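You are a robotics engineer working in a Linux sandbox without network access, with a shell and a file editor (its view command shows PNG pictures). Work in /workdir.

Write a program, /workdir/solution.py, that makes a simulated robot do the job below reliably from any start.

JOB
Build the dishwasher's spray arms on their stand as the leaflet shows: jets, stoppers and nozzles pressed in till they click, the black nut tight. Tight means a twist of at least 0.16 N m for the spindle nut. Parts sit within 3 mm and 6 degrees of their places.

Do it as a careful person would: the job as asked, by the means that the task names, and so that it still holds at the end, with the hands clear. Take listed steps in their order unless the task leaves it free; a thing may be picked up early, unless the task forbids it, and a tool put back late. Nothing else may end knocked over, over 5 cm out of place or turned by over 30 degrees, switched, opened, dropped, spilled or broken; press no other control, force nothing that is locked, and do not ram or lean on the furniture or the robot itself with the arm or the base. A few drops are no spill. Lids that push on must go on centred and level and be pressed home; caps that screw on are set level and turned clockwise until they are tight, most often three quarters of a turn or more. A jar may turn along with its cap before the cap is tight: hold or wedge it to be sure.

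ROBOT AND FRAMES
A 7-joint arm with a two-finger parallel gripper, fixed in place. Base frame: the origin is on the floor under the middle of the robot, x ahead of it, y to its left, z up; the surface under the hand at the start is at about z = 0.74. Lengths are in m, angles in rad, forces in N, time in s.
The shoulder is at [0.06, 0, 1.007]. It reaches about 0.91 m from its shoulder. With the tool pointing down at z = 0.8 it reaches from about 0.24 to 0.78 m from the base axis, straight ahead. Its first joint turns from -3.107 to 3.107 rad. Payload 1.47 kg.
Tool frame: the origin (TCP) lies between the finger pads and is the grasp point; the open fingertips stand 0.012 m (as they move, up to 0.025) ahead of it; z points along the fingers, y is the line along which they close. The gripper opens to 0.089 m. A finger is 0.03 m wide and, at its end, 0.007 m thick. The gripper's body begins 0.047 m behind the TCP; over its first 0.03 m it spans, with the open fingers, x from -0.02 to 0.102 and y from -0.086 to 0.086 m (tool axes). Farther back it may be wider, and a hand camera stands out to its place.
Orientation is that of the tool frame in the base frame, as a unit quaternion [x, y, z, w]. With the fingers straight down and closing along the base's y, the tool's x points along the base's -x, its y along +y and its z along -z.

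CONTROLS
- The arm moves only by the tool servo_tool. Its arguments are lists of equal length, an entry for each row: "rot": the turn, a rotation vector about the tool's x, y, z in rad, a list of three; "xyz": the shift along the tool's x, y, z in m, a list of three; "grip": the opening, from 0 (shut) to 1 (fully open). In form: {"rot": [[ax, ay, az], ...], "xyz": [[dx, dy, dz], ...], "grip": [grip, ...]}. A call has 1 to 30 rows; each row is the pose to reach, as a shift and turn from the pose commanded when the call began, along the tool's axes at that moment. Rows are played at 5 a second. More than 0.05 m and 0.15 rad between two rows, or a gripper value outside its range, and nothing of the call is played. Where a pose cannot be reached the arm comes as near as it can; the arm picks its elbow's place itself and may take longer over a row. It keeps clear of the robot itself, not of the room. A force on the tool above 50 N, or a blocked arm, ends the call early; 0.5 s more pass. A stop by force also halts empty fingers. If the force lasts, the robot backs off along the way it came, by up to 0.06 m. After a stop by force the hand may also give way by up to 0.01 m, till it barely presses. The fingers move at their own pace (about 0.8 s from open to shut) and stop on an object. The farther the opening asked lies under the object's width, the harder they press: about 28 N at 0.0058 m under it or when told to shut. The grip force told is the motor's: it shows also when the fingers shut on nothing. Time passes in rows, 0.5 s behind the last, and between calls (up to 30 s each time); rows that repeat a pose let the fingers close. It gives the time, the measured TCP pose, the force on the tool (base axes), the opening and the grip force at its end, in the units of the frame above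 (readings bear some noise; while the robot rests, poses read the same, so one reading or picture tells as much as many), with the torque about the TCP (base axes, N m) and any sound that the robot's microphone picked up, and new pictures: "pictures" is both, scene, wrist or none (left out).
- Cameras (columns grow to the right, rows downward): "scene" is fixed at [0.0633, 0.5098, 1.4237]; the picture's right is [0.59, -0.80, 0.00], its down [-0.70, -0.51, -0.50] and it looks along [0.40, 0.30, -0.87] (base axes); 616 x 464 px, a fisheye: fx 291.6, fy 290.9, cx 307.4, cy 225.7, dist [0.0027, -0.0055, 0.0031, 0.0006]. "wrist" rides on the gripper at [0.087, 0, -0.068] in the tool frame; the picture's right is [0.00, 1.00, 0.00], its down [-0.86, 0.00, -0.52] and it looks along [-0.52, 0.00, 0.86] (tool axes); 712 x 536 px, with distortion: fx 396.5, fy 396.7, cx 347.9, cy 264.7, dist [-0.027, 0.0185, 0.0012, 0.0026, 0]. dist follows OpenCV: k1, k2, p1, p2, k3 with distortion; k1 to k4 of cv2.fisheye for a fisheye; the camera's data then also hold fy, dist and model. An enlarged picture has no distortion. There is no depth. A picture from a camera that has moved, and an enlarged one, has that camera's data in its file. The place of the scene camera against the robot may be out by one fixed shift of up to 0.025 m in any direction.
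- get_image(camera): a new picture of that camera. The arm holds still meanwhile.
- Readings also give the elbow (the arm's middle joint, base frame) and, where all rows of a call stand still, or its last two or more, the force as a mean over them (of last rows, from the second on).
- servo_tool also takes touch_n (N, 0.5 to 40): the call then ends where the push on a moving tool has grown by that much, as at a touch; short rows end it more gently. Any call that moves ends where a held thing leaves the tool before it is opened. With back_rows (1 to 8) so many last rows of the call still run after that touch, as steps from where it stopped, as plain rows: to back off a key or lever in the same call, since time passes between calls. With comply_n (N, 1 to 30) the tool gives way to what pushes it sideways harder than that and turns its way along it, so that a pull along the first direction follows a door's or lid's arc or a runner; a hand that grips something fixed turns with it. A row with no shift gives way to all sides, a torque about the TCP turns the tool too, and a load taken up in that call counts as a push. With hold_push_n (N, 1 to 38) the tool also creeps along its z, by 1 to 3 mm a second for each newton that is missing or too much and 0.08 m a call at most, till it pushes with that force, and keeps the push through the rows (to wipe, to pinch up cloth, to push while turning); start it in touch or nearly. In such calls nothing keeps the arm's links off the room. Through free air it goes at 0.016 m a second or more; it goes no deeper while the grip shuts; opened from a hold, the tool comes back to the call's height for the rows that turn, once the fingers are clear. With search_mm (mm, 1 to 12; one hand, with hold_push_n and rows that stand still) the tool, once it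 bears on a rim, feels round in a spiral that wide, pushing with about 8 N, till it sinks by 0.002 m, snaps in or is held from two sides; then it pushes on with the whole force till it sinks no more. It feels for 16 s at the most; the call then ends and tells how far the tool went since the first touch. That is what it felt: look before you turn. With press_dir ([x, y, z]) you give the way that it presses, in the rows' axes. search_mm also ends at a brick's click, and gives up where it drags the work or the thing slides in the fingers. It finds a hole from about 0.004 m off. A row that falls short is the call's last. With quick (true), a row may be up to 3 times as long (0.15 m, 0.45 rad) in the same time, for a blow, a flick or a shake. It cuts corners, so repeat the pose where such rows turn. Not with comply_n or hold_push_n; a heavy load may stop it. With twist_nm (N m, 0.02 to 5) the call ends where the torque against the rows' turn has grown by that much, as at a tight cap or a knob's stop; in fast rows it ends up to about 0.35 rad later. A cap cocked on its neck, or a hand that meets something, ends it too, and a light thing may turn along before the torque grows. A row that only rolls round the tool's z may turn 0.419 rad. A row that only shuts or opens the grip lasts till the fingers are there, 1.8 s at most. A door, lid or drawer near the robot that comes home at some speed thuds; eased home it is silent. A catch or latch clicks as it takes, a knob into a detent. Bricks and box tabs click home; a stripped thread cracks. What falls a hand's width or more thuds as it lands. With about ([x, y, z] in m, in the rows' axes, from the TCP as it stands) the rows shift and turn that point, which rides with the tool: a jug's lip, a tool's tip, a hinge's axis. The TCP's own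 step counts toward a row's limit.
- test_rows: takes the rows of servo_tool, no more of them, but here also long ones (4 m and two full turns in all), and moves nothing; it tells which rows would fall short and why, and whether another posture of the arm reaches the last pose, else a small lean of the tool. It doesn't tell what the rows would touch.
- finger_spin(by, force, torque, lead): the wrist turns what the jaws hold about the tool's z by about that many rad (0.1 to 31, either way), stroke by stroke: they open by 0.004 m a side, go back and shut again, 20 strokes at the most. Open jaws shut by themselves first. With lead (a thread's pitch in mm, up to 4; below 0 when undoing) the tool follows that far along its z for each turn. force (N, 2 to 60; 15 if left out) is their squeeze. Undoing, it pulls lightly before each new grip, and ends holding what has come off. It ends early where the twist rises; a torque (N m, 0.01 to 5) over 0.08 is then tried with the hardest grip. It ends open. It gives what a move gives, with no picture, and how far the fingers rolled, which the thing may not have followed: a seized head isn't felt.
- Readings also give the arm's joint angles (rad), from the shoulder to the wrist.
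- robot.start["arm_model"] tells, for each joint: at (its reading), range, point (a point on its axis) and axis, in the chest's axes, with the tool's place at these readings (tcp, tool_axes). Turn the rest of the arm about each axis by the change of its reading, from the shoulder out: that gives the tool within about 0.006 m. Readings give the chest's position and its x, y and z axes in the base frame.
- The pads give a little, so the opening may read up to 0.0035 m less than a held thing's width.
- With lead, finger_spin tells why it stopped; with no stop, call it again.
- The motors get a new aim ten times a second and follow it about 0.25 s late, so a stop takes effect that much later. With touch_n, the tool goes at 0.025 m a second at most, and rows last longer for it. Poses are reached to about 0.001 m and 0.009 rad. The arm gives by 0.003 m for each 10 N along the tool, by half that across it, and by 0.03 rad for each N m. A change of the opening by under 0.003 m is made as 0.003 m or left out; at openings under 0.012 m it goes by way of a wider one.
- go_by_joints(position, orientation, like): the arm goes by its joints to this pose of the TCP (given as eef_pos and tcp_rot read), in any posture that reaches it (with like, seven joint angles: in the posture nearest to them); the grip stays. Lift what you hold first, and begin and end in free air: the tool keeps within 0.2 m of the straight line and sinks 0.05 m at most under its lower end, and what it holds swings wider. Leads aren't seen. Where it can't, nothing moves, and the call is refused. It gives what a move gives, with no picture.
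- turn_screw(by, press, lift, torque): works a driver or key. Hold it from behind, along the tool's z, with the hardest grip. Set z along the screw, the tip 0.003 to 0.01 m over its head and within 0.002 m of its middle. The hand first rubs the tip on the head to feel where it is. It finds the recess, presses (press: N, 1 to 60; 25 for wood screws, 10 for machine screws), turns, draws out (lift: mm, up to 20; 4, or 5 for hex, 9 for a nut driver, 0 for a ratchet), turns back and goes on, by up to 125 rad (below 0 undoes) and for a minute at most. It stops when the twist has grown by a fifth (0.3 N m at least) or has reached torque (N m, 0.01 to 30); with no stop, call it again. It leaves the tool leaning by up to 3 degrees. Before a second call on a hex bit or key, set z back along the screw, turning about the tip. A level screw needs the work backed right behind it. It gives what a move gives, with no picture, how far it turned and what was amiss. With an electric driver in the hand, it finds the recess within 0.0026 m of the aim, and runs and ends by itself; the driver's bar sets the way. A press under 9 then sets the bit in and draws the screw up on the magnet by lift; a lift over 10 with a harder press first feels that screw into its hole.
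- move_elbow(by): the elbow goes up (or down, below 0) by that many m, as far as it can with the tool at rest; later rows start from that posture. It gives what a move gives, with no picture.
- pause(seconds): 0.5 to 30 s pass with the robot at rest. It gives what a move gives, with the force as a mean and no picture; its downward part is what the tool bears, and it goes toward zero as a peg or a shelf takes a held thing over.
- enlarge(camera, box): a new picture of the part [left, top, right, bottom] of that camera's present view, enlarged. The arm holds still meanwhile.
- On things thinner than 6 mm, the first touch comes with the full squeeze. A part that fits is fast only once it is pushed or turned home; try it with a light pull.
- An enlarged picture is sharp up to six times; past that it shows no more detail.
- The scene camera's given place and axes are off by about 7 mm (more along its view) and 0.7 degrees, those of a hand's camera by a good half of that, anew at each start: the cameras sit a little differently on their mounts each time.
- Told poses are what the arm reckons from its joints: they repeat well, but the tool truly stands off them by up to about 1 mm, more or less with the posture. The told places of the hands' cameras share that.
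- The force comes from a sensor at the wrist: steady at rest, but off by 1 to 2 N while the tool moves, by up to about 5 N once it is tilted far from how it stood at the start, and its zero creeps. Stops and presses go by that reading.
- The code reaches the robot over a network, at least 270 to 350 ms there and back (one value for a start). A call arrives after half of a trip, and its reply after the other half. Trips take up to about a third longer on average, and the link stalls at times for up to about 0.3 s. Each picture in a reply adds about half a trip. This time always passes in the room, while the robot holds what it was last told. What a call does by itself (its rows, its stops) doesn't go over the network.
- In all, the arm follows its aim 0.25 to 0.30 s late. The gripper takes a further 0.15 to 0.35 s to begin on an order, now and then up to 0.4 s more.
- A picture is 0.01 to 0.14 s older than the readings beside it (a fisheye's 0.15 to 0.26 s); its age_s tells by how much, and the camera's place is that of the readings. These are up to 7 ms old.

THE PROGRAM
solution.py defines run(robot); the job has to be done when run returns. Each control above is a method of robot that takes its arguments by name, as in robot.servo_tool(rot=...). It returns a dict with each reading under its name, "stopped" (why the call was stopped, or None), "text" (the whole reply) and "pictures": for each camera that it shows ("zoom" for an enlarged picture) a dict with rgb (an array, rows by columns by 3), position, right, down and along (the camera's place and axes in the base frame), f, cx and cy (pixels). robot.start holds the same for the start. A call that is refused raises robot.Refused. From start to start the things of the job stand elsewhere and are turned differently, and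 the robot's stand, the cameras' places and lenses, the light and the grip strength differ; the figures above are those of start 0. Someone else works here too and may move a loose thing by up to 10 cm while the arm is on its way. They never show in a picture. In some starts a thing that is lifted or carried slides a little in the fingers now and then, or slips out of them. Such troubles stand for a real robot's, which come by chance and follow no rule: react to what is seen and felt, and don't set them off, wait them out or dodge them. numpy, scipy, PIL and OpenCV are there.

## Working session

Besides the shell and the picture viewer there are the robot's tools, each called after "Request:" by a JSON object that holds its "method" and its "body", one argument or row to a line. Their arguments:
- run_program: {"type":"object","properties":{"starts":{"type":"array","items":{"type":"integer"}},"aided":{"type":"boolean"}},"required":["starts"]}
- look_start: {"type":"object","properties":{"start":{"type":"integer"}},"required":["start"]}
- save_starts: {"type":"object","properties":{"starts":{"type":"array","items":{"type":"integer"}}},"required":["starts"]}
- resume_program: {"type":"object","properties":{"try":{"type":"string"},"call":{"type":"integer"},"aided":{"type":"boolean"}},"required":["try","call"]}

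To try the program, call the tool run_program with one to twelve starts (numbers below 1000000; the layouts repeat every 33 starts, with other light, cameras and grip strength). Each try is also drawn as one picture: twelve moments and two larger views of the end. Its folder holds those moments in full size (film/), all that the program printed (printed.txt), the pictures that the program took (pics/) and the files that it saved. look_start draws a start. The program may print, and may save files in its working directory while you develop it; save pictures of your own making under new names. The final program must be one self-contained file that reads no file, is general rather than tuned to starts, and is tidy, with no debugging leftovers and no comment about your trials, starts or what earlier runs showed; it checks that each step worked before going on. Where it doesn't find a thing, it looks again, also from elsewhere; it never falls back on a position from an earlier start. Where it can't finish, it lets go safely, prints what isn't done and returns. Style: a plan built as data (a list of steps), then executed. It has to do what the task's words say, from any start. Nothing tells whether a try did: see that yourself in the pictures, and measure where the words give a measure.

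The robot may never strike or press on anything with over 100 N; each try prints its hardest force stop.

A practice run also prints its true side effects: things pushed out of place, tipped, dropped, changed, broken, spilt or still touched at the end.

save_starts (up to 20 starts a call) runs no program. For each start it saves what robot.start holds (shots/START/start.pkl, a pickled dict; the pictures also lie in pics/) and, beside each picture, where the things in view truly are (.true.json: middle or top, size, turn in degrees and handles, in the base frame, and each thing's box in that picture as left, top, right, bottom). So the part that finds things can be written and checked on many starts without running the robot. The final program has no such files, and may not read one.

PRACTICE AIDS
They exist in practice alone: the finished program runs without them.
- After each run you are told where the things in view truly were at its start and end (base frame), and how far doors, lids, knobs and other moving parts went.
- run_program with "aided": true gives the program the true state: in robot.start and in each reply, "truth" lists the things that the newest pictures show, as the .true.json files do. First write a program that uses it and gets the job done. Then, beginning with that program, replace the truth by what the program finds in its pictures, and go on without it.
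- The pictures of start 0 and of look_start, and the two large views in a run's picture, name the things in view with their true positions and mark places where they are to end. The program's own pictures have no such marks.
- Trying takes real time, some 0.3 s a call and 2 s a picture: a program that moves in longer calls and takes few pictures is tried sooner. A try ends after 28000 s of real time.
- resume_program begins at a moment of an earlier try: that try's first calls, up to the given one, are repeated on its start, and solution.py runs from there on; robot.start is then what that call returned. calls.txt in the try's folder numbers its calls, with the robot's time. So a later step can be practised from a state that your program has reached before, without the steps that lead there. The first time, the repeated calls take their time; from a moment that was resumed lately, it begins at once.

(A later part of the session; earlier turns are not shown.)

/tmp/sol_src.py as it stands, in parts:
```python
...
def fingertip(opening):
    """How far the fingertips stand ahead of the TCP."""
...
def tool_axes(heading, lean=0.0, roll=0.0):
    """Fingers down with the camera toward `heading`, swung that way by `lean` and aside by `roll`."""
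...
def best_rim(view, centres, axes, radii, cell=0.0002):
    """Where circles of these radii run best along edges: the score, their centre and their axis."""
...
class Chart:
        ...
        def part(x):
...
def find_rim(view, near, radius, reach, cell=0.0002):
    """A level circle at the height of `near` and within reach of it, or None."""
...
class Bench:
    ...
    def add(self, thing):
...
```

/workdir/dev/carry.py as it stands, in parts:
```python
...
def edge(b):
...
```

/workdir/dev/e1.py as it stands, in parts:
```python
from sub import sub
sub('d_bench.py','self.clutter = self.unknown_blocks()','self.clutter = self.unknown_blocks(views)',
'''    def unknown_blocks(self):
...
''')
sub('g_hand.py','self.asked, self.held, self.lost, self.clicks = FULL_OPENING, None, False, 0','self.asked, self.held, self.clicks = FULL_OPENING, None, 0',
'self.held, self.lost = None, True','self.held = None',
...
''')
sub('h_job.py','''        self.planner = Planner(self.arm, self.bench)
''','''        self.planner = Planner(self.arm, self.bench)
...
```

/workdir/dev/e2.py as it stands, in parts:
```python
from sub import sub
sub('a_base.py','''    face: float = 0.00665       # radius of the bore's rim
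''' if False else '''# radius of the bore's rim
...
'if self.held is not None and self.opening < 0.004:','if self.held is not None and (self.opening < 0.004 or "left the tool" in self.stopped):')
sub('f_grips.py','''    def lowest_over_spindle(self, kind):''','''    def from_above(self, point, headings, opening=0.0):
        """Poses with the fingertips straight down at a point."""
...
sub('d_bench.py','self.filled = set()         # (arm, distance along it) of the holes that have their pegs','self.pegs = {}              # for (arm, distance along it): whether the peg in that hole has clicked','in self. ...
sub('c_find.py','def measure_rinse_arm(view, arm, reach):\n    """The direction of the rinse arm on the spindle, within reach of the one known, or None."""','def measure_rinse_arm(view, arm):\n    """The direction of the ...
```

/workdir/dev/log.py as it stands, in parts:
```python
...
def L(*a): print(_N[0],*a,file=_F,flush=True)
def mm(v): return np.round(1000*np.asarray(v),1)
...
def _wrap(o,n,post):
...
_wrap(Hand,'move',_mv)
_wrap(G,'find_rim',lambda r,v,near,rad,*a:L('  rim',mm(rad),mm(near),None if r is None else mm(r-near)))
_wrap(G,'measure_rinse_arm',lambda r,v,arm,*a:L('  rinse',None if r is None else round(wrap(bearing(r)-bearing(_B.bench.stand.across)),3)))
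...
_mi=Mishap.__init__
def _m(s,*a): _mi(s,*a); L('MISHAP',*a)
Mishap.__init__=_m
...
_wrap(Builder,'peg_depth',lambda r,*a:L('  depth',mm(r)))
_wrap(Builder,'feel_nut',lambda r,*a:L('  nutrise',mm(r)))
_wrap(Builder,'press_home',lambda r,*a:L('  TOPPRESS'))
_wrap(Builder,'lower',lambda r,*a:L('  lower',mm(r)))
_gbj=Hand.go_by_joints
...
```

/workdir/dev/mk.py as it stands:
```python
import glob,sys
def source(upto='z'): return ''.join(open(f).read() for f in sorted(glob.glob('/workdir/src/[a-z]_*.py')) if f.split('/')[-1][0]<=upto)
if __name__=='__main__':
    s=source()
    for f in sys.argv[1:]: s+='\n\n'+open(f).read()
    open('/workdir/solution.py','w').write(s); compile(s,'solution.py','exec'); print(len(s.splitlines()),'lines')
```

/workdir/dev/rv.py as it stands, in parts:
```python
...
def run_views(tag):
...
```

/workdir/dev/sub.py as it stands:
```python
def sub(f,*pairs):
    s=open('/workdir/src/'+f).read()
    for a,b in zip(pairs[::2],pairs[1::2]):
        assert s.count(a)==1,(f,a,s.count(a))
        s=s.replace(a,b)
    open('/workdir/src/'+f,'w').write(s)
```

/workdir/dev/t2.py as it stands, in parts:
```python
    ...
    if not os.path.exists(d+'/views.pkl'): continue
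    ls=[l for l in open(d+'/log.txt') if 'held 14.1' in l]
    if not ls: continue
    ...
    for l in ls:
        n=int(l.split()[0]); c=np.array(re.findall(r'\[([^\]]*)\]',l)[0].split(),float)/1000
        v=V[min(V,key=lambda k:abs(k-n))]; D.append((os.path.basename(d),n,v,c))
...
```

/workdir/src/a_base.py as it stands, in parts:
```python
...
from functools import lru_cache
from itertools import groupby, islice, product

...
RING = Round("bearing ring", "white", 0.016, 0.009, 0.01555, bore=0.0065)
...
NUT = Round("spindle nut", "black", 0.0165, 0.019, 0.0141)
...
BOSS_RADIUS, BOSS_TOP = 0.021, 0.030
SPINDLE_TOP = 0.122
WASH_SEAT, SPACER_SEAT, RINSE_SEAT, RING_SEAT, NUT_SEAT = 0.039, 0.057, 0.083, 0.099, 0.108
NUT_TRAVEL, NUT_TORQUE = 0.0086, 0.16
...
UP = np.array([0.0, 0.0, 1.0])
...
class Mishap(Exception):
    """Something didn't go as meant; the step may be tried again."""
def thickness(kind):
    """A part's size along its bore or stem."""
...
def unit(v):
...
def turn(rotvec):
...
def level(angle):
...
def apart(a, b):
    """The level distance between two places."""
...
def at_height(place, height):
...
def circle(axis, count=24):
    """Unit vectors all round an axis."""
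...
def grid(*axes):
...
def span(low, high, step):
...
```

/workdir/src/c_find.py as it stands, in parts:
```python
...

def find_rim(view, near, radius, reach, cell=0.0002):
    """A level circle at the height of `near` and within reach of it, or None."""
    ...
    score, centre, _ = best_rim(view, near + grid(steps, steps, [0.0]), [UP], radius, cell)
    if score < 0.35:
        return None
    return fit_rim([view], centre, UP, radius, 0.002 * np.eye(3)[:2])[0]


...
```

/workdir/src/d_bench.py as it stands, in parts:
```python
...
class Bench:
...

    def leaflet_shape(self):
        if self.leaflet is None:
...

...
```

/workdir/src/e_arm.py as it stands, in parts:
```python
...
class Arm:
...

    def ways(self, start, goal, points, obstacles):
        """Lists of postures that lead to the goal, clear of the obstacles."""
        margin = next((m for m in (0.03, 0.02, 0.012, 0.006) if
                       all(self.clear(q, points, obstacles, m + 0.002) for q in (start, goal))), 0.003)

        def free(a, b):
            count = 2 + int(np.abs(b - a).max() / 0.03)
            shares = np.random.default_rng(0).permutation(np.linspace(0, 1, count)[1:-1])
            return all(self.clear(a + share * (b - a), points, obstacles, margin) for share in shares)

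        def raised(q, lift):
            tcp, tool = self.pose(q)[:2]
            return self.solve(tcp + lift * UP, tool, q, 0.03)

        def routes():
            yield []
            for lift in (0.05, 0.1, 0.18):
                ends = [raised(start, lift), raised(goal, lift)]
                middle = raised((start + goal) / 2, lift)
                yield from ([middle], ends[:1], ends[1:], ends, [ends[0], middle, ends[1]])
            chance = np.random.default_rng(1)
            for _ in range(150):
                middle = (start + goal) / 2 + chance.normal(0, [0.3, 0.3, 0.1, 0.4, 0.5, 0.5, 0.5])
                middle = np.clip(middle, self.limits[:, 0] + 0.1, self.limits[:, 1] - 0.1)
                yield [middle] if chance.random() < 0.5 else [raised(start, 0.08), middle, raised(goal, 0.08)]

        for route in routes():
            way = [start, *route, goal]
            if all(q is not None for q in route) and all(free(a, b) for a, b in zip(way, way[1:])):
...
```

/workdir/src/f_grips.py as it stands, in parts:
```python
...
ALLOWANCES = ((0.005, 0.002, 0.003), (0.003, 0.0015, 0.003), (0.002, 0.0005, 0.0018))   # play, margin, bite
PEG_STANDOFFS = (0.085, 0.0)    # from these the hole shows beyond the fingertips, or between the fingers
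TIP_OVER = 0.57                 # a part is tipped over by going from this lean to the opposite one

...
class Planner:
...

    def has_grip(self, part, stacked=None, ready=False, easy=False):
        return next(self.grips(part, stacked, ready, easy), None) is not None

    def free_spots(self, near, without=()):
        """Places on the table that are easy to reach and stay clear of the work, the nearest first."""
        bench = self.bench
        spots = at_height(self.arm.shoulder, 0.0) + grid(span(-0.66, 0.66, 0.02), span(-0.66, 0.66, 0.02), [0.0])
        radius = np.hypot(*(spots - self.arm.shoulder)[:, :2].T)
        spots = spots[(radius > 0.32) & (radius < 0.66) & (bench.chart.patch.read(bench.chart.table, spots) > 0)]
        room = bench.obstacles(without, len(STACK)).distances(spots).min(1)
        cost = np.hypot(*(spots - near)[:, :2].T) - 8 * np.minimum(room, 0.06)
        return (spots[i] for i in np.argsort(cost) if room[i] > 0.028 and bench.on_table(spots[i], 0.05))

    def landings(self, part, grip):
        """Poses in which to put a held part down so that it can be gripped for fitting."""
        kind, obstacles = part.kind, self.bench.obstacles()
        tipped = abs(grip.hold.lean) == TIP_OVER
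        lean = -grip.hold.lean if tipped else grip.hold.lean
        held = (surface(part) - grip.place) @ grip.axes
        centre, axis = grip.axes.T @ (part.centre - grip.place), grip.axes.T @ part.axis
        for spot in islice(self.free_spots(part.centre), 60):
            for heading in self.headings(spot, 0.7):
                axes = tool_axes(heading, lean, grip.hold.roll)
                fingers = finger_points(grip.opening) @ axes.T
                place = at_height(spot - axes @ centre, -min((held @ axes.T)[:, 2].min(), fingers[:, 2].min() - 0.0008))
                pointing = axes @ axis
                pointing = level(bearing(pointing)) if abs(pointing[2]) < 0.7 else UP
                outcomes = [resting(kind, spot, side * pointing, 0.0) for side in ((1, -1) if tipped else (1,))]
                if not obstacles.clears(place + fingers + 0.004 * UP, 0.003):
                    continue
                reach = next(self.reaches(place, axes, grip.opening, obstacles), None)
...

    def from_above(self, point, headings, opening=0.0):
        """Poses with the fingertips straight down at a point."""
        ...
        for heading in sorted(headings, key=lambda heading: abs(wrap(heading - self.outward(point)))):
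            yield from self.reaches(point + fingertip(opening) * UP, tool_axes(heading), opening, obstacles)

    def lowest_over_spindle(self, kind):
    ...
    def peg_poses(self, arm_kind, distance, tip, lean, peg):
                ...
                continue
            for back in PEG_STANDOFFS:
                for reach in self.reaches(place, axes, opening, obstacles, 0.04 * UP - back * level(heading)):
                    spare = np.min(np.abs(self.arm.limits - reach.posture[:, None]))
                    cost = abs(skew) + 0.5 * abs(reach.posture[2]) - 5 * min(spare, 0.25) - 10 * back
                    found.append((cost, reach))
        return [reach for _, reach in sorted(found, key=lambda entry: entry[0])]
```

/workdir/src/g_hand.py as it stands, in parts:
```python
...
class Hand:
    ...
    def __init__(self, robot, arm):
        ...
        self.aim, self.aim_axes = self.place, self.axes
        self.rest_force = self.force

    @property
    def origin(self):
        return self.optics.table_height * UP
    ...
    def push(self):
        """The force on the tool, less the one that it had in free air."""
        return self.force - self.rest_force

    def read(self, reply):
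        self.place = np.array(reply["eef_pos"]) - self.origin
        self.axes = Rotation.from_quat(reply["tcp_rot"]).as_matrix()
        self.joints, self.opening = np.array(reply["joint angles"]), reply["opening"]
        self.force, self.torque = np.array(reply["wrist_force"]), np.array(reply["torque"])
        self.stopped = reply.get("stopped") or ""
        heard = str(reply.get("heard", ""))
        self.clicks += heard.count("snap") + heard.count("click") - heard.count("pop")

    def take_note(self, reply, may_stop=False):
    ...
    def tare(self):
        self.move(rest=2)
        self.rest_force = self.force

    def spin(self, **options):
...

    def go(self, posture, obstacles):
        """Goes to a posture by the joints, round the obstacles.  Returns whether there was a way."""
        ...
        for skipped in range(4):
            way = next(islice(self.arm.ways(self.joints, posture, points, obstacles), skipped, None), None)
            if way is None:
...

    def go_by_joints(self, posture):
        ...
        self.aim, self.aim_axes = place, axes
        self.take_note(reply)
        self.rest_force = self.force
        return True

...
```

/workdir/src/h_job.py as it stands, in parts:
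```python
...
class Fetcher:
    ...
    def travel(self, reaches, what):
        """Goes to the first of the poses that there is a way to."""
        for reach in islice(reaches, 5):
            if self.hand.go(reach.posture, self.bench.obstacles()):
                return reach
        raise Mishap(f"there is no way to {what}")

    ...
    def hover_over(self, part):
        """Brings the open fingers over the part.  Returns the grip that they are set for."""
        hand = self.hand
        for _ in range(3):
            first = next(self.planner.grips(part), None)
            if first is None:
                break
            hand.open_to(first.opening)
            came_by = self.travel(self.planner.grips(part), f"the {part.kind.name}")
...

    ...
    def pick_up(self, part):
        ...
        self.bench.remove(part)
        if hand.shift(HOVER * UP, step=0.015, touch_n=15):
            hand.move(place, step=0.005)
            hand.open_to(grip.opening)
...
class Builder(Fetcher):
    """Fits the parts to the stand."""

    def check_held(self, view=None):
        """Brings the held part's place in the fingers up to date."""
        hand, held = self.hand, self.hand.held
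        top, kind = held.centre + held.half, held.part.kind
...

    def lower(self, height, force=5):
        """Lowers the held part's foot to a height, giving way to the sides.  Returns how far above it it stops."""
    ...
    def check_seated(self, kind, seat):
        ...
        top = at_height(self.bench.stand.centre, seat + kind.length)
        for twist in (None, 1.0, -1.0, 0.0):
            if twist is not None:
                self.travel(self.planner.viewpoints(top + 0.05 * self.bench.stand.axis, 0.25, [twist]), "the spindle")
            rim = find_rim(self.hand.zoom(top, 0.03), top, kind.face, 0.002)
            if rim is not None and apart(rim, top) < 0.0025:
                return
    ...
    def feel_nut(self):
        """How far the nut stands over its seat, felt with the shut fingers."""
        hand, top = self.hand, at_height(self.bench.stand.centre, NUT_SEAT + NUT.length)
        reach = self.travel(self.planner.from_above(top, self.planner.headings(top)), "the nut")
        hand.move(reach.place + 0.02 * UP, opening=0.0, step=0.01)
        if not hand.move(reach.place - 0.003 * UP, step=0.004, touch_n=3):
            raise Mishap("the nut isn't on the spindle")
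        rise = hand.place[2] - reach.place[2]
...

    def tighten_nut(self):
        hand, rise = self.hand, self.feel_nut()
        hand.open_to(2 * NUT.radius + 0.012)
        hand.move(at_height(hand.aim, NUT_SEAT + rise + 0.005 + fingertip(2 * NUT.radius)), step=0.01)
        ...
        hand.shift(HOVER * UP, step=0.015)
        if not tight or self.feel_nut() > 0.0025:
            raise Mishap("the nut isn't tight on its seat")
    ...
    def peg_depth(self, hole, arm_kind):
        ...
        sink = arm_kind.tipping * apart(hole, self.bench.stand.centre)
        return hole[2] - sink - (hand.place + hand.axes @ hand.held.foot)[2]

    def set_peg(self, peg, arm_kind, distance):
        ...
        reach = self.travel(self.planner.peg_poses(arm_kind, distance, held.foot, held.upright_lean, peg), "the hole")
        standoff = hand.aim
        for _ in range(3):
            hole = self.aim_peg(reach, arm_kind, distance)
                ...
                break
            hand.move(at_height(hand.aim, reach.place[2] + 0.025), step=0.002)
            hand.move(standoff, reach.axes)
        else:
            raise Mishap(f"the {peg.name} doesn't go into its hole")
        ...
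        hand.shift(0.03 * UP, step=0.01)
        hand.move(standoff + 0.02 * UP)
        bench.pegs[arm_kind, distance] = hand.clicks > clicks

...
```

```bash
cd /workdir/dev; export OMP_NUM_THREADS=1; cp -r ../src ../src_044; python3 - <<'E'
from sub import sub
# ---- arm: routes
sub('e_arm.py','''    def ways(self, start, goal, points, obstacles):
        """Lists of postures that lead to the goal, clear of the obstacles."""
''','''    def moved(self, q, place):
        """The posture with the tool at another place, turned as it is, or None."""
        return self.solve(place, self.pose(q)[1], q, 0.04)

    def raised(self, q, lift):
        return self.moved(q, self.pose(q)[0] + lift * UP)

    def plain_routes(self, start, goal):
        """Lists of postures to go by between two: none, or higher ones."""
        yield []
        for lift in (0.05, 0.1, 0.18):
            ends = [self.raised(start, lift), self.raised(goal, lift)]
            middle = self.raised((start + goal) / 2, lift)
            yield from ([middle], ends[:1], ends[1:], ends, [ends[0], middle, ends[1]])

    def random_routes(self, start, goal):
        chance = np.random.default_rng(1)
        for _ in range(150):
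            middle = (start + goal) / 2 + chance.normal(0, [0.3, 0.3, 0.1, 0.4, 0.5, 0.5, 0.5])
            middle = np.clip(middle, self.limits[:, 0] + 0.1, self.limits[:, 1] - 0.1)
            yield [middle] if chance.random() < 0.5 else [self.raised(start, 0.08), middle, self.raised(goal, 0.08)]

    def ways(self, start, goal, points, obstacles, preferred=()):
        """Lists of postures that lead to the goal, clear of the obstacles."""
''','''np.linspace(0, 1, count)[1:-1])
            return all(self.clear(a + share * (b - a), points, obstacles, margin) for share in shares)

        def raised(q, lift):
            tcp, tool = self.pose(q)[:2]
            return self.solve(tcp + lift * UP, tool, q, 0.03)

        def routes():
            yield []
            for lift in (0.05, 0.1, 0.18):
                ends = [raised(start, lift), raised(goal, lift)]
                middle = raised((start + goal) / 2, lift)
                yield from ([middle], ends[:1], ends[1:], ends, [ends[0], middle, ends[1]])
            chance = np.random.default_rng(1)
            for _ in range(150):
                middle = (start + goal) / 2 + chance.normal(0, [0.3, 0.3, 0.1, 0.4, 0.5, 0.5, 0.5])
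                middle = np.clip(middle, self.limits[:, 0] + 0.1, self.limits[:, 1] - 0.1)
                yield [middle] if chance.random() < 0.5 else [raised(start, 0.08), middle, raised(goal, 0.08)]

        for route in routes():
''','''np.linspace(0, 1, count)[1:-1])
            return all(self.clear(a + share * (b - a), points, obstacles, margin) for share in shares)

        for route in chain(preferred, self.plain_routes(start, goal), self.random_routes(start, goal)):
''')
sub('a_base.py','from itertools import groupby, islice, product','from itertools import chain, groupby, islice, product')
sub('g_hand.py','''    def go(self, posture, obstacles):''','''    def go(self, posture, obstacles, routes=()):''',
'''self.arm.ways(self.joints, posture, points, obstacles), skipped''','''self.arm.ways(self.joints, posture, points, obstacles, routes), skipped''',
'''        self.rest_force = self.force

    @property
    def origin''','''        self.zero_loads()

    @property
    def origin''',
'''        return self.force - self.rest_force

''','''        return self.force - self.rest_force

    @property
    def foot(self):
        """Where the held part's foot is."""
        return self.place + self.axes @ self.held.foot

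    def zero_loads(self):
        self.rest_force, self.rest_torque = self.force, self.torque

''','''        self.move(rest=2)
        self.rest_force = self.force
''','''        self.move(rest=2)
        self.zero_loads()
''','''        self.take_note(reply)
        self.rest_force = self.force
''','''        self.take_note(reply)
        self.zero_loads()
''','''        self.rest_force = self.force
        return True

    def picture''','''        self.zero_loads()
        return True

    def picture''')
# ---- bench
sub('d_bench.py','''    def leaflet_shape(self):''','''    def leeway(self):
        """For each cell of the chart, how far a part may roll and still be on the table and in reach."""
        patch = self.chart.patch
        in_reach = np.linalg.norm((patch.points - self.shoulder)[..., :2], axis=2) < 0.84
        return cv2.distanceTransform(self.chart.table * in_reach, cv2.DIST_L2, 5) * patch.cell

    def leaflet_shape(self):''')
# ---- planner
sub('f_grips.py','''PEG_STANDOFFS = (0.085, 0.0)    # from these the hole shows beyond the fingertips, or between the fingers
''','',
'''            for back in PEG_STANDOFFS:
                for reach in self.reaches(place, axes, opening, obstacles, 0.04 * UP - back * level(heading)):
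                    spare = np.min(np.abs(self.arm.limits - reach.posture[:, None]))
                    cost = abs(skew) + 0.5 * abs(reach.posture[2]) - 5 * min(spare, 0.25) - 10 * back
                    found.append((cost, reach))
''','''            for reach in self.reaches(place, axes, opening, obstacles, 0.04 * UP):
                spare = np.min(np.abs(self.arm.limits - reach.posture[:, None]))
                found.append((abs(skew) + 0.5 * abs(reach.posture[2]) - 5 * min(spare, 0.25), reach))
''','''    def has_grip(self, part, stacked=None, ready=False, easy=False):
        return next(self.grips(part, stacked, ready, easy), None) is not None
''','''    def has_grip(self, part, stacked=None, ready=False, easy=False):
        if easy and self.way_out(part, stacked).any():
            return False
        return next(self.grips(part, stacked, ready, easy), None) is not None

    def way_out(self, part, stacked=None):
        """The least level shift that brings a part out from under the spray arms."""
        above = Obstacles([row for row in self.bench.built_blocks(stacked) if row[-1] > part.centre[2] + 0.01])
        shifts = (size * aside for size in span(0.0, 0.04, 0.003) for aside in circle(UP, 16))
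        return next((shift for shift in shifts if above.depth(surface(part) + shift, 0.002) < 0.01), 0 * UP)

    def carrying_routes(self, start, goal, centre):
        """Routes for a held part, first those that keep it low and well in from the table's edge."""
        arm, bench, leeway = self.arm, self.bench, self.bench.leeway()
        here, there = arm.pose(start)[0], arm.pose(goal)[0]
        routes = list(arm.plain_routes(start, goal))
        for share, inward, height in product((0.3, 0.65, 1.0), (0.0, 0.05, 0.1, 0.16), (0.1, 0.14, 0.18, 0.23)):
            place = at_height(here + share * (there - here) + inward * bench.stand.across, height)
            turning = [arm.moved(q, place) for q in np.linspace(start, goal, 4)]
            routes += [turning, turning[1:], turning[:3], turning[1:3]]

        def risk(route):
            way = [start, *route, goal]
            poses = [arm.pose(q) for a, b in zip(way, way[1:])
                     for q in np.linspace(a, b, 2 + int(np.linalg.norm(b - a) / 0.2))]
            track = np.array([tcp + tool @ centre for tcp, tool, *_ in poses])
            return np.exp(-bench.chart.patch.read(leeway, track) / (0.04 + 0.33 * np.abs(track[:, 2]))).sum()

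        return sorted((route for route in routes if all(q is not None for q in route)), key=risk)
''')
# ---- job
sub('h_job.py','''        for reach in islice(reaches, 5):
            if self.hand.go(reach.posture, self.bench.obstacles()):
                return reach
''','''        hand = self.hand
        for reach in islice(reaches, 5):
            routes = self.planner.carrying_routes(hand.joints, reach.posture, hand.held.centre) if hand.held else []
            if hand.go(reach.posture, self.bench.obstacles(), routes):
                return reach
''','''        if hand.shift(HOVER * UP, step=0.015, touch_n=15):
''','''        out = self.planner.way_out(part)
        if (out.any() and hand.shift(out + 0.003 * UP, touch_n=15)) or hand.shift(HOVER * UP, touch_n=15):
''','''        standoff = hand.aim
''','''        hover = hand.aim
''','''            hand.move(at_height(hand.aim, reach.place[2] + 0.025), step=0.002)
            hand.move(standoff, reach.axes)
''','''            hand.move(at_height(hand.aim, reach.place[2] + 0.025), step=0.002)
            hand.move(hover, reach.axes)
''','''        hand.move(standoff + 0.02 * UP)
''','''        hand.move(hover + 0.02 * UP)
''','''        return hole[2] - sink - (hand.place + hand.axes @ hand.held.foot)[2]
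''','''        return hole[2] - sink - hand.foot[2]
''')
s=open('../src/h_job.py').read()
a=s.index('    def lower(self, height'); b=s.index('    def tighten_nut')
s=s[:a]+'''    def give_way(self):
        """Yields to what pushes or cocks the held part on the spindle.  Returns whether anything did."""
        hand, flat = self.hand, np.array([1, 1, 0])
        bore = hand.aim_axes @ hand.held.centre
        cocking = (hand.torque - hand.rest_torque - np.cross(bore, hand.push)) * flat
        cocked, pushed = np.linalg.norm(cocking) > 0.12, np.linalg.norm(hand.push * flat) > 1.5
        swing = turn(0.015 * unit(cocking)) if cocked else np.eye(3)
        hand.move(hand.aim + bore - swing @ bore + GIVE * hand.push, swing @ hand.aim_axes)
        return cocked or pushed

    def slide(self, height):
        """Moves the held part's foot along the spindle to a height.  Returns whether it got there."""
        hand = self.hand
        sense = np.sign(height - hand.foot[2])
        for _ in range(7):
            goal = height + 0.002 * sense - (hand.aim_axes @ hand.held.foot)[2]
            touched = hand.move(at_height(hand.aim, goal), step=0.004, touch_n=5)
            short = sense * (height - hand.foot[2])
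            if not touched or short < 0.0015:
                return True
            hand.shift(0.002 * sense * UP, rest=2)
            blocked = -sense * hand.push[2] > 4 and sense * (height - hand.foot[2]) > short - 0.001
            if not self.give_way() and blocked:
                break
        return short < 0.0025

    def over_spindle(self, kind, seat):
        """Holds the part upright just over the spindle.  Returns the height to lower it to."""
        hand, held = self.hand, self.hand.held
        reach = self.travel(self.planner.spindle_poses(kind, held.foot, seat), "the spindle")
        self.check_held()
        axes = reach.axes @ turn([0, held.upright_lean, 0])
        foot = axes @ held.foot
        hand.move(at_height(self.bench.stand.centre, SPINDLE_TOP + 0.006) - foot, axes)
        hand.tare()
        return max(seat, self.planner.lowest_over_spindle(kind) + foot[2])

    def stack(self, index):
        """Puts a part of the stack over the spindle and lowers it to its seat."""
        hand, bench, (kind, seat) = self.hand, self.bench, STACK[index]
        seat += NUT_TRAVEL * (kind is NUT)
        if self.last_taken == index and self.is_seated(kind, seat):
            bench.stacked = index + 1
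            self.survey()
            return
        self.take(kind)
        self.last_taken = index
        height = self.over_spindle(kind, seat)
        home = self.slide(height)
        if not home and self.slide(SPINDLE_TOP + 0.02):
            raise Mishap(f"the {kind.name} doesn't go down the spindle")
        hand.move(at_height(hand.aim, hand.place[2]))
        hand.open_to(hand.opening + 0.012)
        hand.move(at_height(hand.aim, SPINDLE_TOP + 0.06), step=0.015)
        if not ((home and height < seat + 0.002) or self.is_seated(kind, seat)):
            raise Mishap(f"the {kind.name} isn't on its seat")
        bench.stacked = index + 1

    def is_seated(self, kind, seat):
        """Whether a part that the fingers didn't lead all the way is on its seat."""
        top = at_height(self.bench.stand.centre, seat + thickness(kind))
        if seat > BOSS_TOP:
            return abs(self.feel_top(top)) < 0.0025
        for twist in (0.0, 1.0, -1.0):
            self.travel(self.planner.viewpoints(top + 0.05 * self.bench.stand.axis, 0.25, [twist]), "the spindle")
            rim = find_rim(self.hand.zoom(top, 0.03), top, kind.face, 0.002)
            if rim is not None and apart(rim, top) < 0.0025:
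                return True
        return False

    def feel_top(self, top):
        """How far over a point the stack ends, felt with a finger on each side of the spindle."""
        hand, opening = self.hand, 0.017
        hand.open_to(opening)
        reach = self.travel(self.planner.from_above(top, self.planner.headings(top), opening), "the spindle")
        hover = hand.aim
        hand.move(reach.place - 0.004 * UP, reach.axes, step=0.004, touch_n=3)
        rise = hand.place[2] - reach.place[2]
        hand.move(hover, reach.axes, step=0.015)
        return rise

'''+s[b:]
open('../src/h_job.py','w').write(s)
sub('h_job.py','''        hand, rise = self.hand, self.feel_nut()
''','''        hand, top = self.hand, at_height(self.bench.stand.centre, NUT_SEAT + NUT.length)
        rise = self.feel_top(top)
        if rise < -0.0025:
            raise Mishap("the nut isn't on the spindle")
''','''        if not tight or self.feel_nut() > 0.0025:''','''        if not tight or self.feel_top(top) > 0.0025:''',
'''    """Fits the parts to the stand."""

''','''    """Fits the parts to the stand."""

    last_taken = None           # the entry of STACK that was last in the fingers; it may have slid down by itself

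''')
s=open('log.py').read()
s=s.replace("_wrap(Builder,'feel_nut',lambda r,*a:L('  nutrise',mm(r)))","_wrap(Builder,'feel_top',lambda r,*a:L('  nutrise',mm(r)))\n_wrap(Builder,'is_seated',lambda r,*a:L('  SEATED',r))\n_wrap(Builder,'give_way',lambda r,*a:L('  GIVEWAY',r))")
s=s.replace("_wrap(Builder,'lower',lambda r,*a:L('  lower',mm(r)))","_wrap(Builder,'slide',lambda r,s,z:L('  lower',r,mm(s.hand.foot[2]-z)))")
s=s.replace("def _m(s,*a): _mi(s,*a); L('MISHAP',*a)","def _m(s,*a): _mi(s,*a); L('MISHAP',*a,mm(_B.hand.place))")
open('log.py','w').write(s)
E
python3 mk.py log.py; cat > t3.py <<'E'
from rv import *
import os,re
# false positives of the ring check on the bare boss; true positives on the ring
for d in sorted(glob.glob('/workdir/runs/04[14]_start*')):
    V=run_views(os.path.basename(d)); T=open(d+'/log.txt').read().splitlines(); out=[]
    st=[l for l in T if ' stand [' in l][0]; c=np.array(re.findall(r'\[([^\]]*)\]',st)[0].split(),float)/1000
    top=at_height(c,0.039)
    for l in T:
        if ' rim 21' in l or (' rim 15.6' in l and '39. ]' in l):
            v=V[int(l.split()[0])]; steps=span(-0.002,0.002,0.0003)
            s=best_rim(v,top+grid(steps,steps,[0.0]),[UP],RING.face,0.0002)[0]; out.append(('R' if '15.6' in l[:16] else 'b')+'%.2f'%s)
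    print(d[-8:],*out)
E
python3 t3.py
```

```text
2334 lines
_start71 b0.21 b0.17 b0.17 R0.54
_start74 b0.15 b0.16 b0.14 R0.58
_start75 b0.01 b0.20 b0.12 R0.63
_start78 b0.01 b0.03 b0.20 R0.47
_start81 b0.04 b0.15 b0.18 R0.52
_start83 b0.18 b0.14 b0.17 R0.46
_start85 b0.04 b0.03 b0.20 R0.55
_start86 b0.03 b0.01 b0.19 R0.53
_start88 b0.17 b0.04 b0.15 R0.56
_start89 b0.18 b0.16 b0.16 R0.56
_start92 b0.23 b0.20 b0.15 R0.35 R0.45
_start94 b0.03 b0.15 b0.18 R0.54
start100 b0.12 b0.13 b0.21 R0.59
start101 b0.12 b0.16 b0.23 R0.55
start102 b0.01 b0.08 b0.19 R0.38
start103 b0.03 b0.14 b0.18 R0.49
start104 b0.07 b0.15 b0.16 R0.49
_start88 b0.20 b0.16 b0.09 R0.53
_start89 b0.16 b0.14 b0.18 R0.56
_start94 b0.02 b0.14 b0.20 R0.52
_start96 b0.05 b0.16 b0.15 R0.52
_start97 b0.17 b0.16 b0.14 R0.46
_start98 b0.20 b0.12 b0.19 R0.49
_start99 b0.04 b0.16 b0.13 R0.45
```

```bash
cd /workdir/dev; export OMP_NUM_THREADS=1; python3 - <<'E'
from sub import sub
sub('c_find.py','def find_rim(view, near, radius, reach, cell=0.0002):','def find_rim(view, near, radius, reach, cell=0.0002, least_score=0.35):','''    if score < 0.35:
        return None
    return fit_rim''','''    if score < least_score:
        return None
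    return fit_rim''')
sub('h_job.py','''        for twist in (0.0, 1.0, -1.0):
            self.travel(self.planner.viewpoints(top + 0.05 * self.bench.stand.axis, 0.25, [twist]), "the spindle")
            rim = find_rim(self.hand.zoom(top, 0.03), top, kind.face, 0.002)
''','''        for twist in (None, 1.0, -1.0, 0.0):
            if twist is not None:
                self.travel(self.planner.viewpoints(top + 0.05 * self.bench.stand.axis, 0.25, [twist]), "the spindle")
            rim = find_rim(self.hand.zoom(top, 0.03), top, kind.face, 0.002, least_score=0.3)
''','''        hand, opening = self.hand, 0.017
        hand.open_to(opening)
        reach = self.travel(self.planner.from_above(top, self.planner.headings(top), opening), "the spindle")
''','''        hand, planner, opening = self.hand, self.planner, 0.017
        hand.open_to(opening)
        poses = planner.from_above(top, planner.headings(top), opening, SPINDLE_TOP + 0.045 - top[2])
        reach = self.travel(poses, "the spindle")
''')
sub('f_grips.py','''    def from_above(self, point, headings, opening=0.0):''','''    def from_above(self, point, headings, opening=0.0, hover=HOVER):''',
'''            yield from self.reaches(point + fingertip(opening) * UP, tool_axes(heading), opening, obstacles)
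''','''            yield from self.reaches(point + fingertip(opening) * UP, tool_axes(heading), opening, obstacles, hover * UP)
''')
s=open('log.py').read()
s=s.replace("lambda r,v,near,rad,*a:L('  rim'","lambda r,v,near,rad,*a,**k:L('  rim'")
open('log.py','w').write(s)
E
cat > x8.py <<'E'
# forced troubles at the spindle; pegs are skipped
_os=Builder.over_spindle; _seen=set()
def _o(s,kind,seat):
    z=_os(s,kind,seat); h=s.hand; key=(kind.name,seat); mode=int(abs(s.bench.stand.centre[0]*1e5)+abs(h.force[0]*1000))%2 if not hasattr(s,'mode') else s.mode
    s.mode=mode=_MODE(s)
    if key in _seen: return z
    _seen.add(key)
    if mode==0:
        L('FORCE release'); h.shift(-0.010*UP if kind is not NUT else -0.008*UP,step=0.004); h.open_to(h.opening+0.012); raise Mishap('forced')
    if isinstance(kind,Slab):
        a={1:0.045,2:-0.045,3:0.07}[mode]; L('FORCE cock',a); f=h.aim+h.aim_axes@h.held.centre; A=h.aim_axes@turn([0,a,0]); h.move(f-A@h.held.centre,A); h.tare()
    return z
Builder.over_spindle=_o
def _MODE(s):
    c=s.bench.stand.centre
    return 0 if c[1]<0.1 else 1 if c[0]>0.44 else 2 if c[0]>0.36 else 3
_mp=make_plan
def make_plan(): return [s for s in _mp() if 'press a' not in s.name]
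E
python3 mk.py log.py x8.py
```

```text
2356 lines
```

Request:
{"method": "run_program", "body": {
  "starts": [34,33,97,35],
  "aided": true
}}

```text
start 34: the program ran to its end; ended at 346 s after 194 calls; force stops 0; side effects: none; picture: runs/046_start34/film.png
truly, at the start (base frame, m): bearing ring middle [0.459, -0.397, 0.744], turned 88.0 degrees; wash arm middle [0.702, 0.05, 0.749], turned -86.0 degrees; spacer middle [0.642, -0.271, 0.753], turned 99.0 degrees; rinse arm middle [0.478, 0.034, 0.748], turned -88.0 degrees; bearing ring middle [0.527, -0.16, 0.744], turned 145.0 degrees; wash jet middle [0.53, 0.043, 0.748], turned 160.0 degrees; wash jet middle [0.618, 0.068, 0.756], turned -38.0 degrees; wash jet middle [0.532, 0.216, 0.748], turned 49.0 degrees; wash jet middle [0.837, 0.24, 0.748], turned -29.0 degrees; wash jet middle [0.558, 0.406, 0.748], turned 13.0 degrees; wash jet middle [0.813, 0.311, 0.748], turned -32.0 degrees; flush stopper middle [0.646, 0.395, 0.748], turned 162.0 degrees; flush stopper middle [0.443, 0.375, 0.748], turned 3.0 degrees; rinse nozzle middle [0.622, -0.004, 0.755], turned -47.0 degrees; rinse nozzle middle [0.538, -0.227, 0.747], turned -158.0 degrees; rinse nozzle middle [0.668, -0.386, 0.747], turned -38.0 degrees
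truly, at the end (base frame, m): bearing ring middle [0.459, -0.397, 0.744], turned 88.0 degrees; wash arm middle [0.59, 0.0, 0.788], turned -90.0 degrees; spacer middle [0.642, -0.271, 0.753], turned 99.0 degrees; rinse arm middle [0.478, 0.034, 0.748], turned -88.0 degrees; wash jet middle [0.53, 0.043, 0.748], turned 160.0 degrees; wash jet middle [0.68, -0.203, 0.749], turned -107.0 degrees; wash jet middle [0.532, 0.216, 0.748], turned 49.0 degrees; flush stopper middle [0.443, 0.375, 0.748], turned 3.0 degrees; rinse nozzle middle [0.658, -0.085, 0.747], turned -76.0 degrees; rinse nozzle middle [0.538, -0.227, 0.747], turned -158.0 degrees; rinse nozzle middle [0.668, -0.386, 0.747], turned -38.0 degrees; rinse nozzle middle [0.447, -0.16, 0.747], turned 151.0 degrees; spindle nut middle [0.524, -0.464, 0.75], turned 136.0 degrees; nozzle board middle [0.535, -0.3, 0.747], turned -90.0 degrees
put the bearing ring on the spindle: forced
put the wash arm on the spindle: forced
put the wash arm on the spindle: there is no way to the spindle
put the wash arm on the spindle: there is no way to the spindle
put the wash arm on the spindle: there is no way to the spindle
put the wash arm on the spindle: there is no way to the spindle
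Not done: put the wash arm on the spindle; put the spacer on the spindle; clear the stand; put the rinse arm on the spindle; put the bearing ring on the spindle; put the spindle nut on the spindle; tighten the nut; leave the rinse arm crosswise

start 33: the program ran to its end; ended at 620 s after 256 calls; force stops 0; side effects: none; picture: runs/046_start33/film.png
truly, at the start (base frame, m): bearing ring middle [0.57, 0.134, 0.744], turned 30.0 degrees; wash arm middle [0.553, 0.374, 0.749], turned 138.0 degrees; spacer middle [0.778, 0.053, 0.753], turned -165.0 degrees; rinse arm middle [0.358, 0.278, 0.748], turned -39.0 degrees; bearing ring middle [0.676, -0.085, 0.744], turned -159.0 degrees; wash jet middle [0.363, 0.656, 0.749], turned 111.0 degrees; wash jet middle [0.481, 0.358, 0.748], turned 26.0 degrees; wash jet middle [0.121, 0.415, 0.748], turned 146.0 degrees; wash jet middle [0.4, 0.37, 0.756], turned -100.0 degrees; wash jet middle [0.419, 0.544, 0.748], turned 75.0 degrees; flush stopper middle [0.208, 0.682, 0.748], turned -154.0 degrees; flush stopper middle [0.383, 0.452, 0.748], turned -178.0 degrees; rinse nozzle middle [0.721, -0.045, 0.747], turned 98.0 degrees; rinse nozzle middle [0.424, 0.099, 0.747], turned -21.0 degrees; rinse nozzle middle [0.73, 0.212, 0.747], turned -33.0 degrees; rinse nozzle middle [0.765, 0.121, 0.747], turned -88.0 degrees
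truly, at the end (base frame, m): wash arm middle [0.452, 0.311, 0.788], turned -45.0 degrees; spacer middle [0.453, 0.311, 0.81], turned -129.0 degrees; rinse arm middle [0.453, 0.311, 0.831], turned -135.0 degrees; bearing ring middle [0.453, 0.311, 0.843], turned -112.0 degrees; wash jet middle [0.363, 0.656, 0.749], turned 111.0 degrees; wash jet middle [0.424, 0.636, 0.748], turned 148.0 degrees; wash jet middle [0.481, 0.358, 0.748], turned 26.0 degrees; wash jet middle [0.121, 0.415, 0.748], turned 146.0 degrees; wash jet middle [0.183, 0.38, 0.749], turned -17.0 degrees; wash jet middle [0.419, 0.544, 0.748], turned 75.0 degrees; flush stopper middle [0.208, 0.682, 0.748], turned -154.0 degrees; flush stopper middle [0.383, 0.452, 0.748], turned -178.0 degrees; rinse nozzle middle [0.424, 0.099, 0.747], turned -21.0 degrees; rinse nozzle middle [0.73, 0.212, 0.747], turned -33.0 degrees; rinse nozzle middle [0.765, 0.121, 0.747], turned -88.0 degrees; spindle nut middle [0.452, 0.311, 0.859], turned 25.0 degrees
clear the stand: the fingers missed the jet
The spray arms are built.

start 97: the program ran to its end; ended at 575 s after 235 calls; force stops 0; side effects: none; picture: runs/046_start97/film.png
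truly, at the start (base frame, m): bearing ring middle [0.356, 0.111, 0.744], turned -63.0 degrees; wash arm middle [0.472, 0.381, 0.749], turned -45.0 degrees; spacer middle [0.537, 0.403, 0.753], turned -3.0 degrees; rinse arm middle [0.393, 0.182, 0.748], turned -52.0 degrees; bearing ring middle [0.642, -0.074, 0.744], turned 34.0 degrees; wash jet middle [0.355, 0.34, 0.756], turned -77.0 degrees; wash jet middle [0.257, 0.305, 0.749], turned 178.0 degrees; wash jet middle [0.236, 0.27, 0.749], turned -26.0 degrees; wash jet middle [0.204, 0.357, 0.748], turned -24.0 degrees; wash jet middle [0.324, 0.571, 0.748], turned -16.0 degrees; wash jet middle [0.121, 0.533, 0.748], turned 68.0 degrees; flush stopper middle [0.265, 0.211, 0.748], turned -117.0 degrees; flush stopper middle [0.475, 0.295, 0.748], turned 30.0 degrees; rinse nozzle middle [0.513, -0.06, 0.747], turned 179.0 degrees; rinse nozzle middle [0.594, 0.196, 0.747], turned 6.0 degrees; rinse nozzle middle [0.322, 0.155, 0.747], turned -110.0 degrees
truly, at the end (base frame, m): wash arm middle [0.417, 0.276, 0.788], turned 135.0 degrees; spacer middle [0.417, 0.275, 0.81], turned 35.0 degrees; rinse arm middle [0.417, 0.276, 0.831], turned -135.0 degrees; bearing ring middle [0.417, 0.275, 0.843], turned 80.0 degrees; wash jet middle [0.479, 0.476, 0.749], turned -122.0 degrees; wash jet middle [0.257, 0.305, 0.749], turned 178.0 degrees; wash jet middle [0.236, 0.27, 0.749], turned -26.0 degrees; wash jet middle [0.204, 0.357, 0.748], turned -24.0 degrees; wash jet middle [0.324, 0.571, 0.748], turned -16.0 degrees; wash jet middle [0.121, 0.533, 0.748], turned 68.0 degrees; flush stopper middle [0.265, 0.211, 0.748], turned -117.0 degrees; flush stopper middle [0.475, 0.295, 0.748], turned 30.0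 degrees; rinse nozzle middle [0.513, -0.06, 0.747], turned 179.0 degrees; rinse nozzle middle [0.594, 0.196, 0.747], turned 6.0 degrees; rinse nozzle middle [0.322, 0.155, 0.747], turned -110.0 degrees; rinse nozzle middle [0.498, 0.04, 0.747], turned -155.0 degrees
put the spindle nut on the spindle: the fingers missed the spindle nut
The spray arms are built.

start 35: the program ran to its end; ended at 659 s after 282 calls; force stops 0; side effects: none; picture: runs/046_start35/film.png
truly, at the start (base frame, m): bearing ring middle [0.657, 0.22, 0.744], turned -59.0 degrees; wash arm middle [0.394, 0.445, 0.749], turned -46.0 degrees; spacer middle [0.401, 0.224, 0.753], turned -81.0 degrees; rinse arm middle [0.227, 0.303, 0.748], turned -44.0 degrees; bearing ring middle [0.716, 0.319, 0.744], turned -98.0 degrees; wash jet middle [0.269, 0.651, 0.748], turned -65.0 degrees; wash jet middle [0.242, 0.619, 0.748], turned 151.0 degrees; wash jet middle [0.349, 0.449, 0.748], turned -151.0 degrees; wash jet middle [0.209, 0.552, 0.752], turned 59.0 degrees; wash jet middle [0.15, 0.738, 0.748], turned 88.0 degrees; wash jet middle [-0.015, 0.535, 0.748], turned -41.0 degrees; flush stopper middle [0.039, 0.46, 0.748], turned 23.0 degrees; flush stopper middle [0.243, 0.406, 0.756], turned 146.0 degrees; rinse nozzle middle [0.381, 0.305, 0.755], turned -130.0 degrees; rinse nozzle middle [0.581, 0.201, 0.747], turned -31.0 degrees; rinse nozzle middle [0.198, 0.263, 0.747], turned -63.0 degrees
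truly, at the end (base frame, m): wash arm middle [0.311, 0.382, 0.788], turned 135.0 degrees; rinse arm middle [0.311, 0.382, 0.831], turned -134.0 degrees; bearing ring middle [0.311, 0.381, 0.843], turned 12.0 degrees; wash jet middle [0.269, 0.651, 0.748], turned -65.0 degrees; wash jet middle [0.242, 0.619, 0.748], turned 151.0 degrees; wash jet middle [0.349, 0.449, 0.748], turned -151.0 degrees; wash jet middle [0.209, 0.552, 0.752], turned 59.0 degrees; wash jet middle [0.15, 0.738, 0.748], turned 88.0 degrees; wash jet middle [-0.015, 0.535, 0.748], turned -41.0 degrees; flush stopper middle [0.039, 0.46, 0.748], turned 23.0 degrees; flush stopper middle [0.096, 0.461, 0.749], turned 175.0 degrees; rinse nozzle middle [0.519, 0.242, 0.747], turned 118.0 degrees; rinse nozzle middle [0.581, 0.201, 0.747], turned -31.0 degrees; rinse nozzle middle [0.198, 0.263, 0.747], turned -63.0 degrees; rinse nozzle middle [0.329, 0.165, 0.747], turned -67.0 degrees; spindle nut middle [0.311, 0.382, 0.859], turned 125.0 degrees
The spray arms are built.
```

```bash
cd /workdir; wc -l src/*.py; ls runs | tail -8; cat dev/x8.py; cat dev/st.py
```

```text
   164 src/a_base.py
   332 src/b_view.py
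   259 src/c_find.py
   230 src/d_bench.py
   201 src/e_arm.py
   266 src/f_grips.py
   177 src/g_hand.py
   607 src/h_job.py
  2236 total
045_start33
045_start34
045_start35
045_start36
046_start33
046_start34
046_start35
046_start97
# forced troubles at the spindle; pegs are skipped
_os=Builder.over_spindle; _seen=set()
def _o(s,kind,seat):
    z=_os(s,kind,seat); h=s.hand; key=(kind.name,seat); mode=int(abs(s.bench.stand.centre[0]*1e5)+abs(h.force[0]*1000))%2 if not hasattr(s,'mode') else s.mode
    s.mode=mode=_MODE(s)
    if key in _seen: return z
    _seen.add(key)
    if mode==0:
        L('FORCE release'); h.shift(-0.010*UP if kind is not NUT else -0.008*UP,step=0.004); h.open_to(h.opening+0.012); raise Mishap('forced')
    if isinstance(kind,Slab):
        a={1:0.045,2:-0.045,3:0.07}[mode]; L('FORCE cock',a); f=h.aim+h.aim_axes@h.held.centre; A=h.aim_axes@turn([0,a,0]); h.move(f-A@h.held.centre,A); h.tare()
    return z
Builder.over_spindle=_o
def _MODE(s):
    c=s.bench.stand.centre
    return 0 if c[1]<0.1 else 1 if c[0]>0.44 else 2 if c[0]>0.36 else 3
_mp=make_plan
def make_plan(): return [s for s in _mp() if 'press a' not in s.name]
from rv import *
import zlib
G=vars(sol_src); src=open('/workdir/dev/log.py').read()
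exec(src[src.index('_KINDS='):src.index('class _R')])
def state(tag,call):
    S=pickle.load(open(glob.glob(f'/workdir/runs/{tag}')[0]+'/states.pkl','rb')); k=max(c for c in S if c<=call)
    name,arm,bench,optics,*_=_dec(S[k]); return bench,arm,Planner(arm,bench)
def gs(g): h=g.hold; return 'hd %.2f w %.0f sh %.0f lean %.2f roll %.2f easy %d op %.0f z %.1f'%(wrap(h.heading),1000*h.width,1000*h.shift,h.lean,h.roll,h.easy,1000*g.opening,1000*g.place[2])
```

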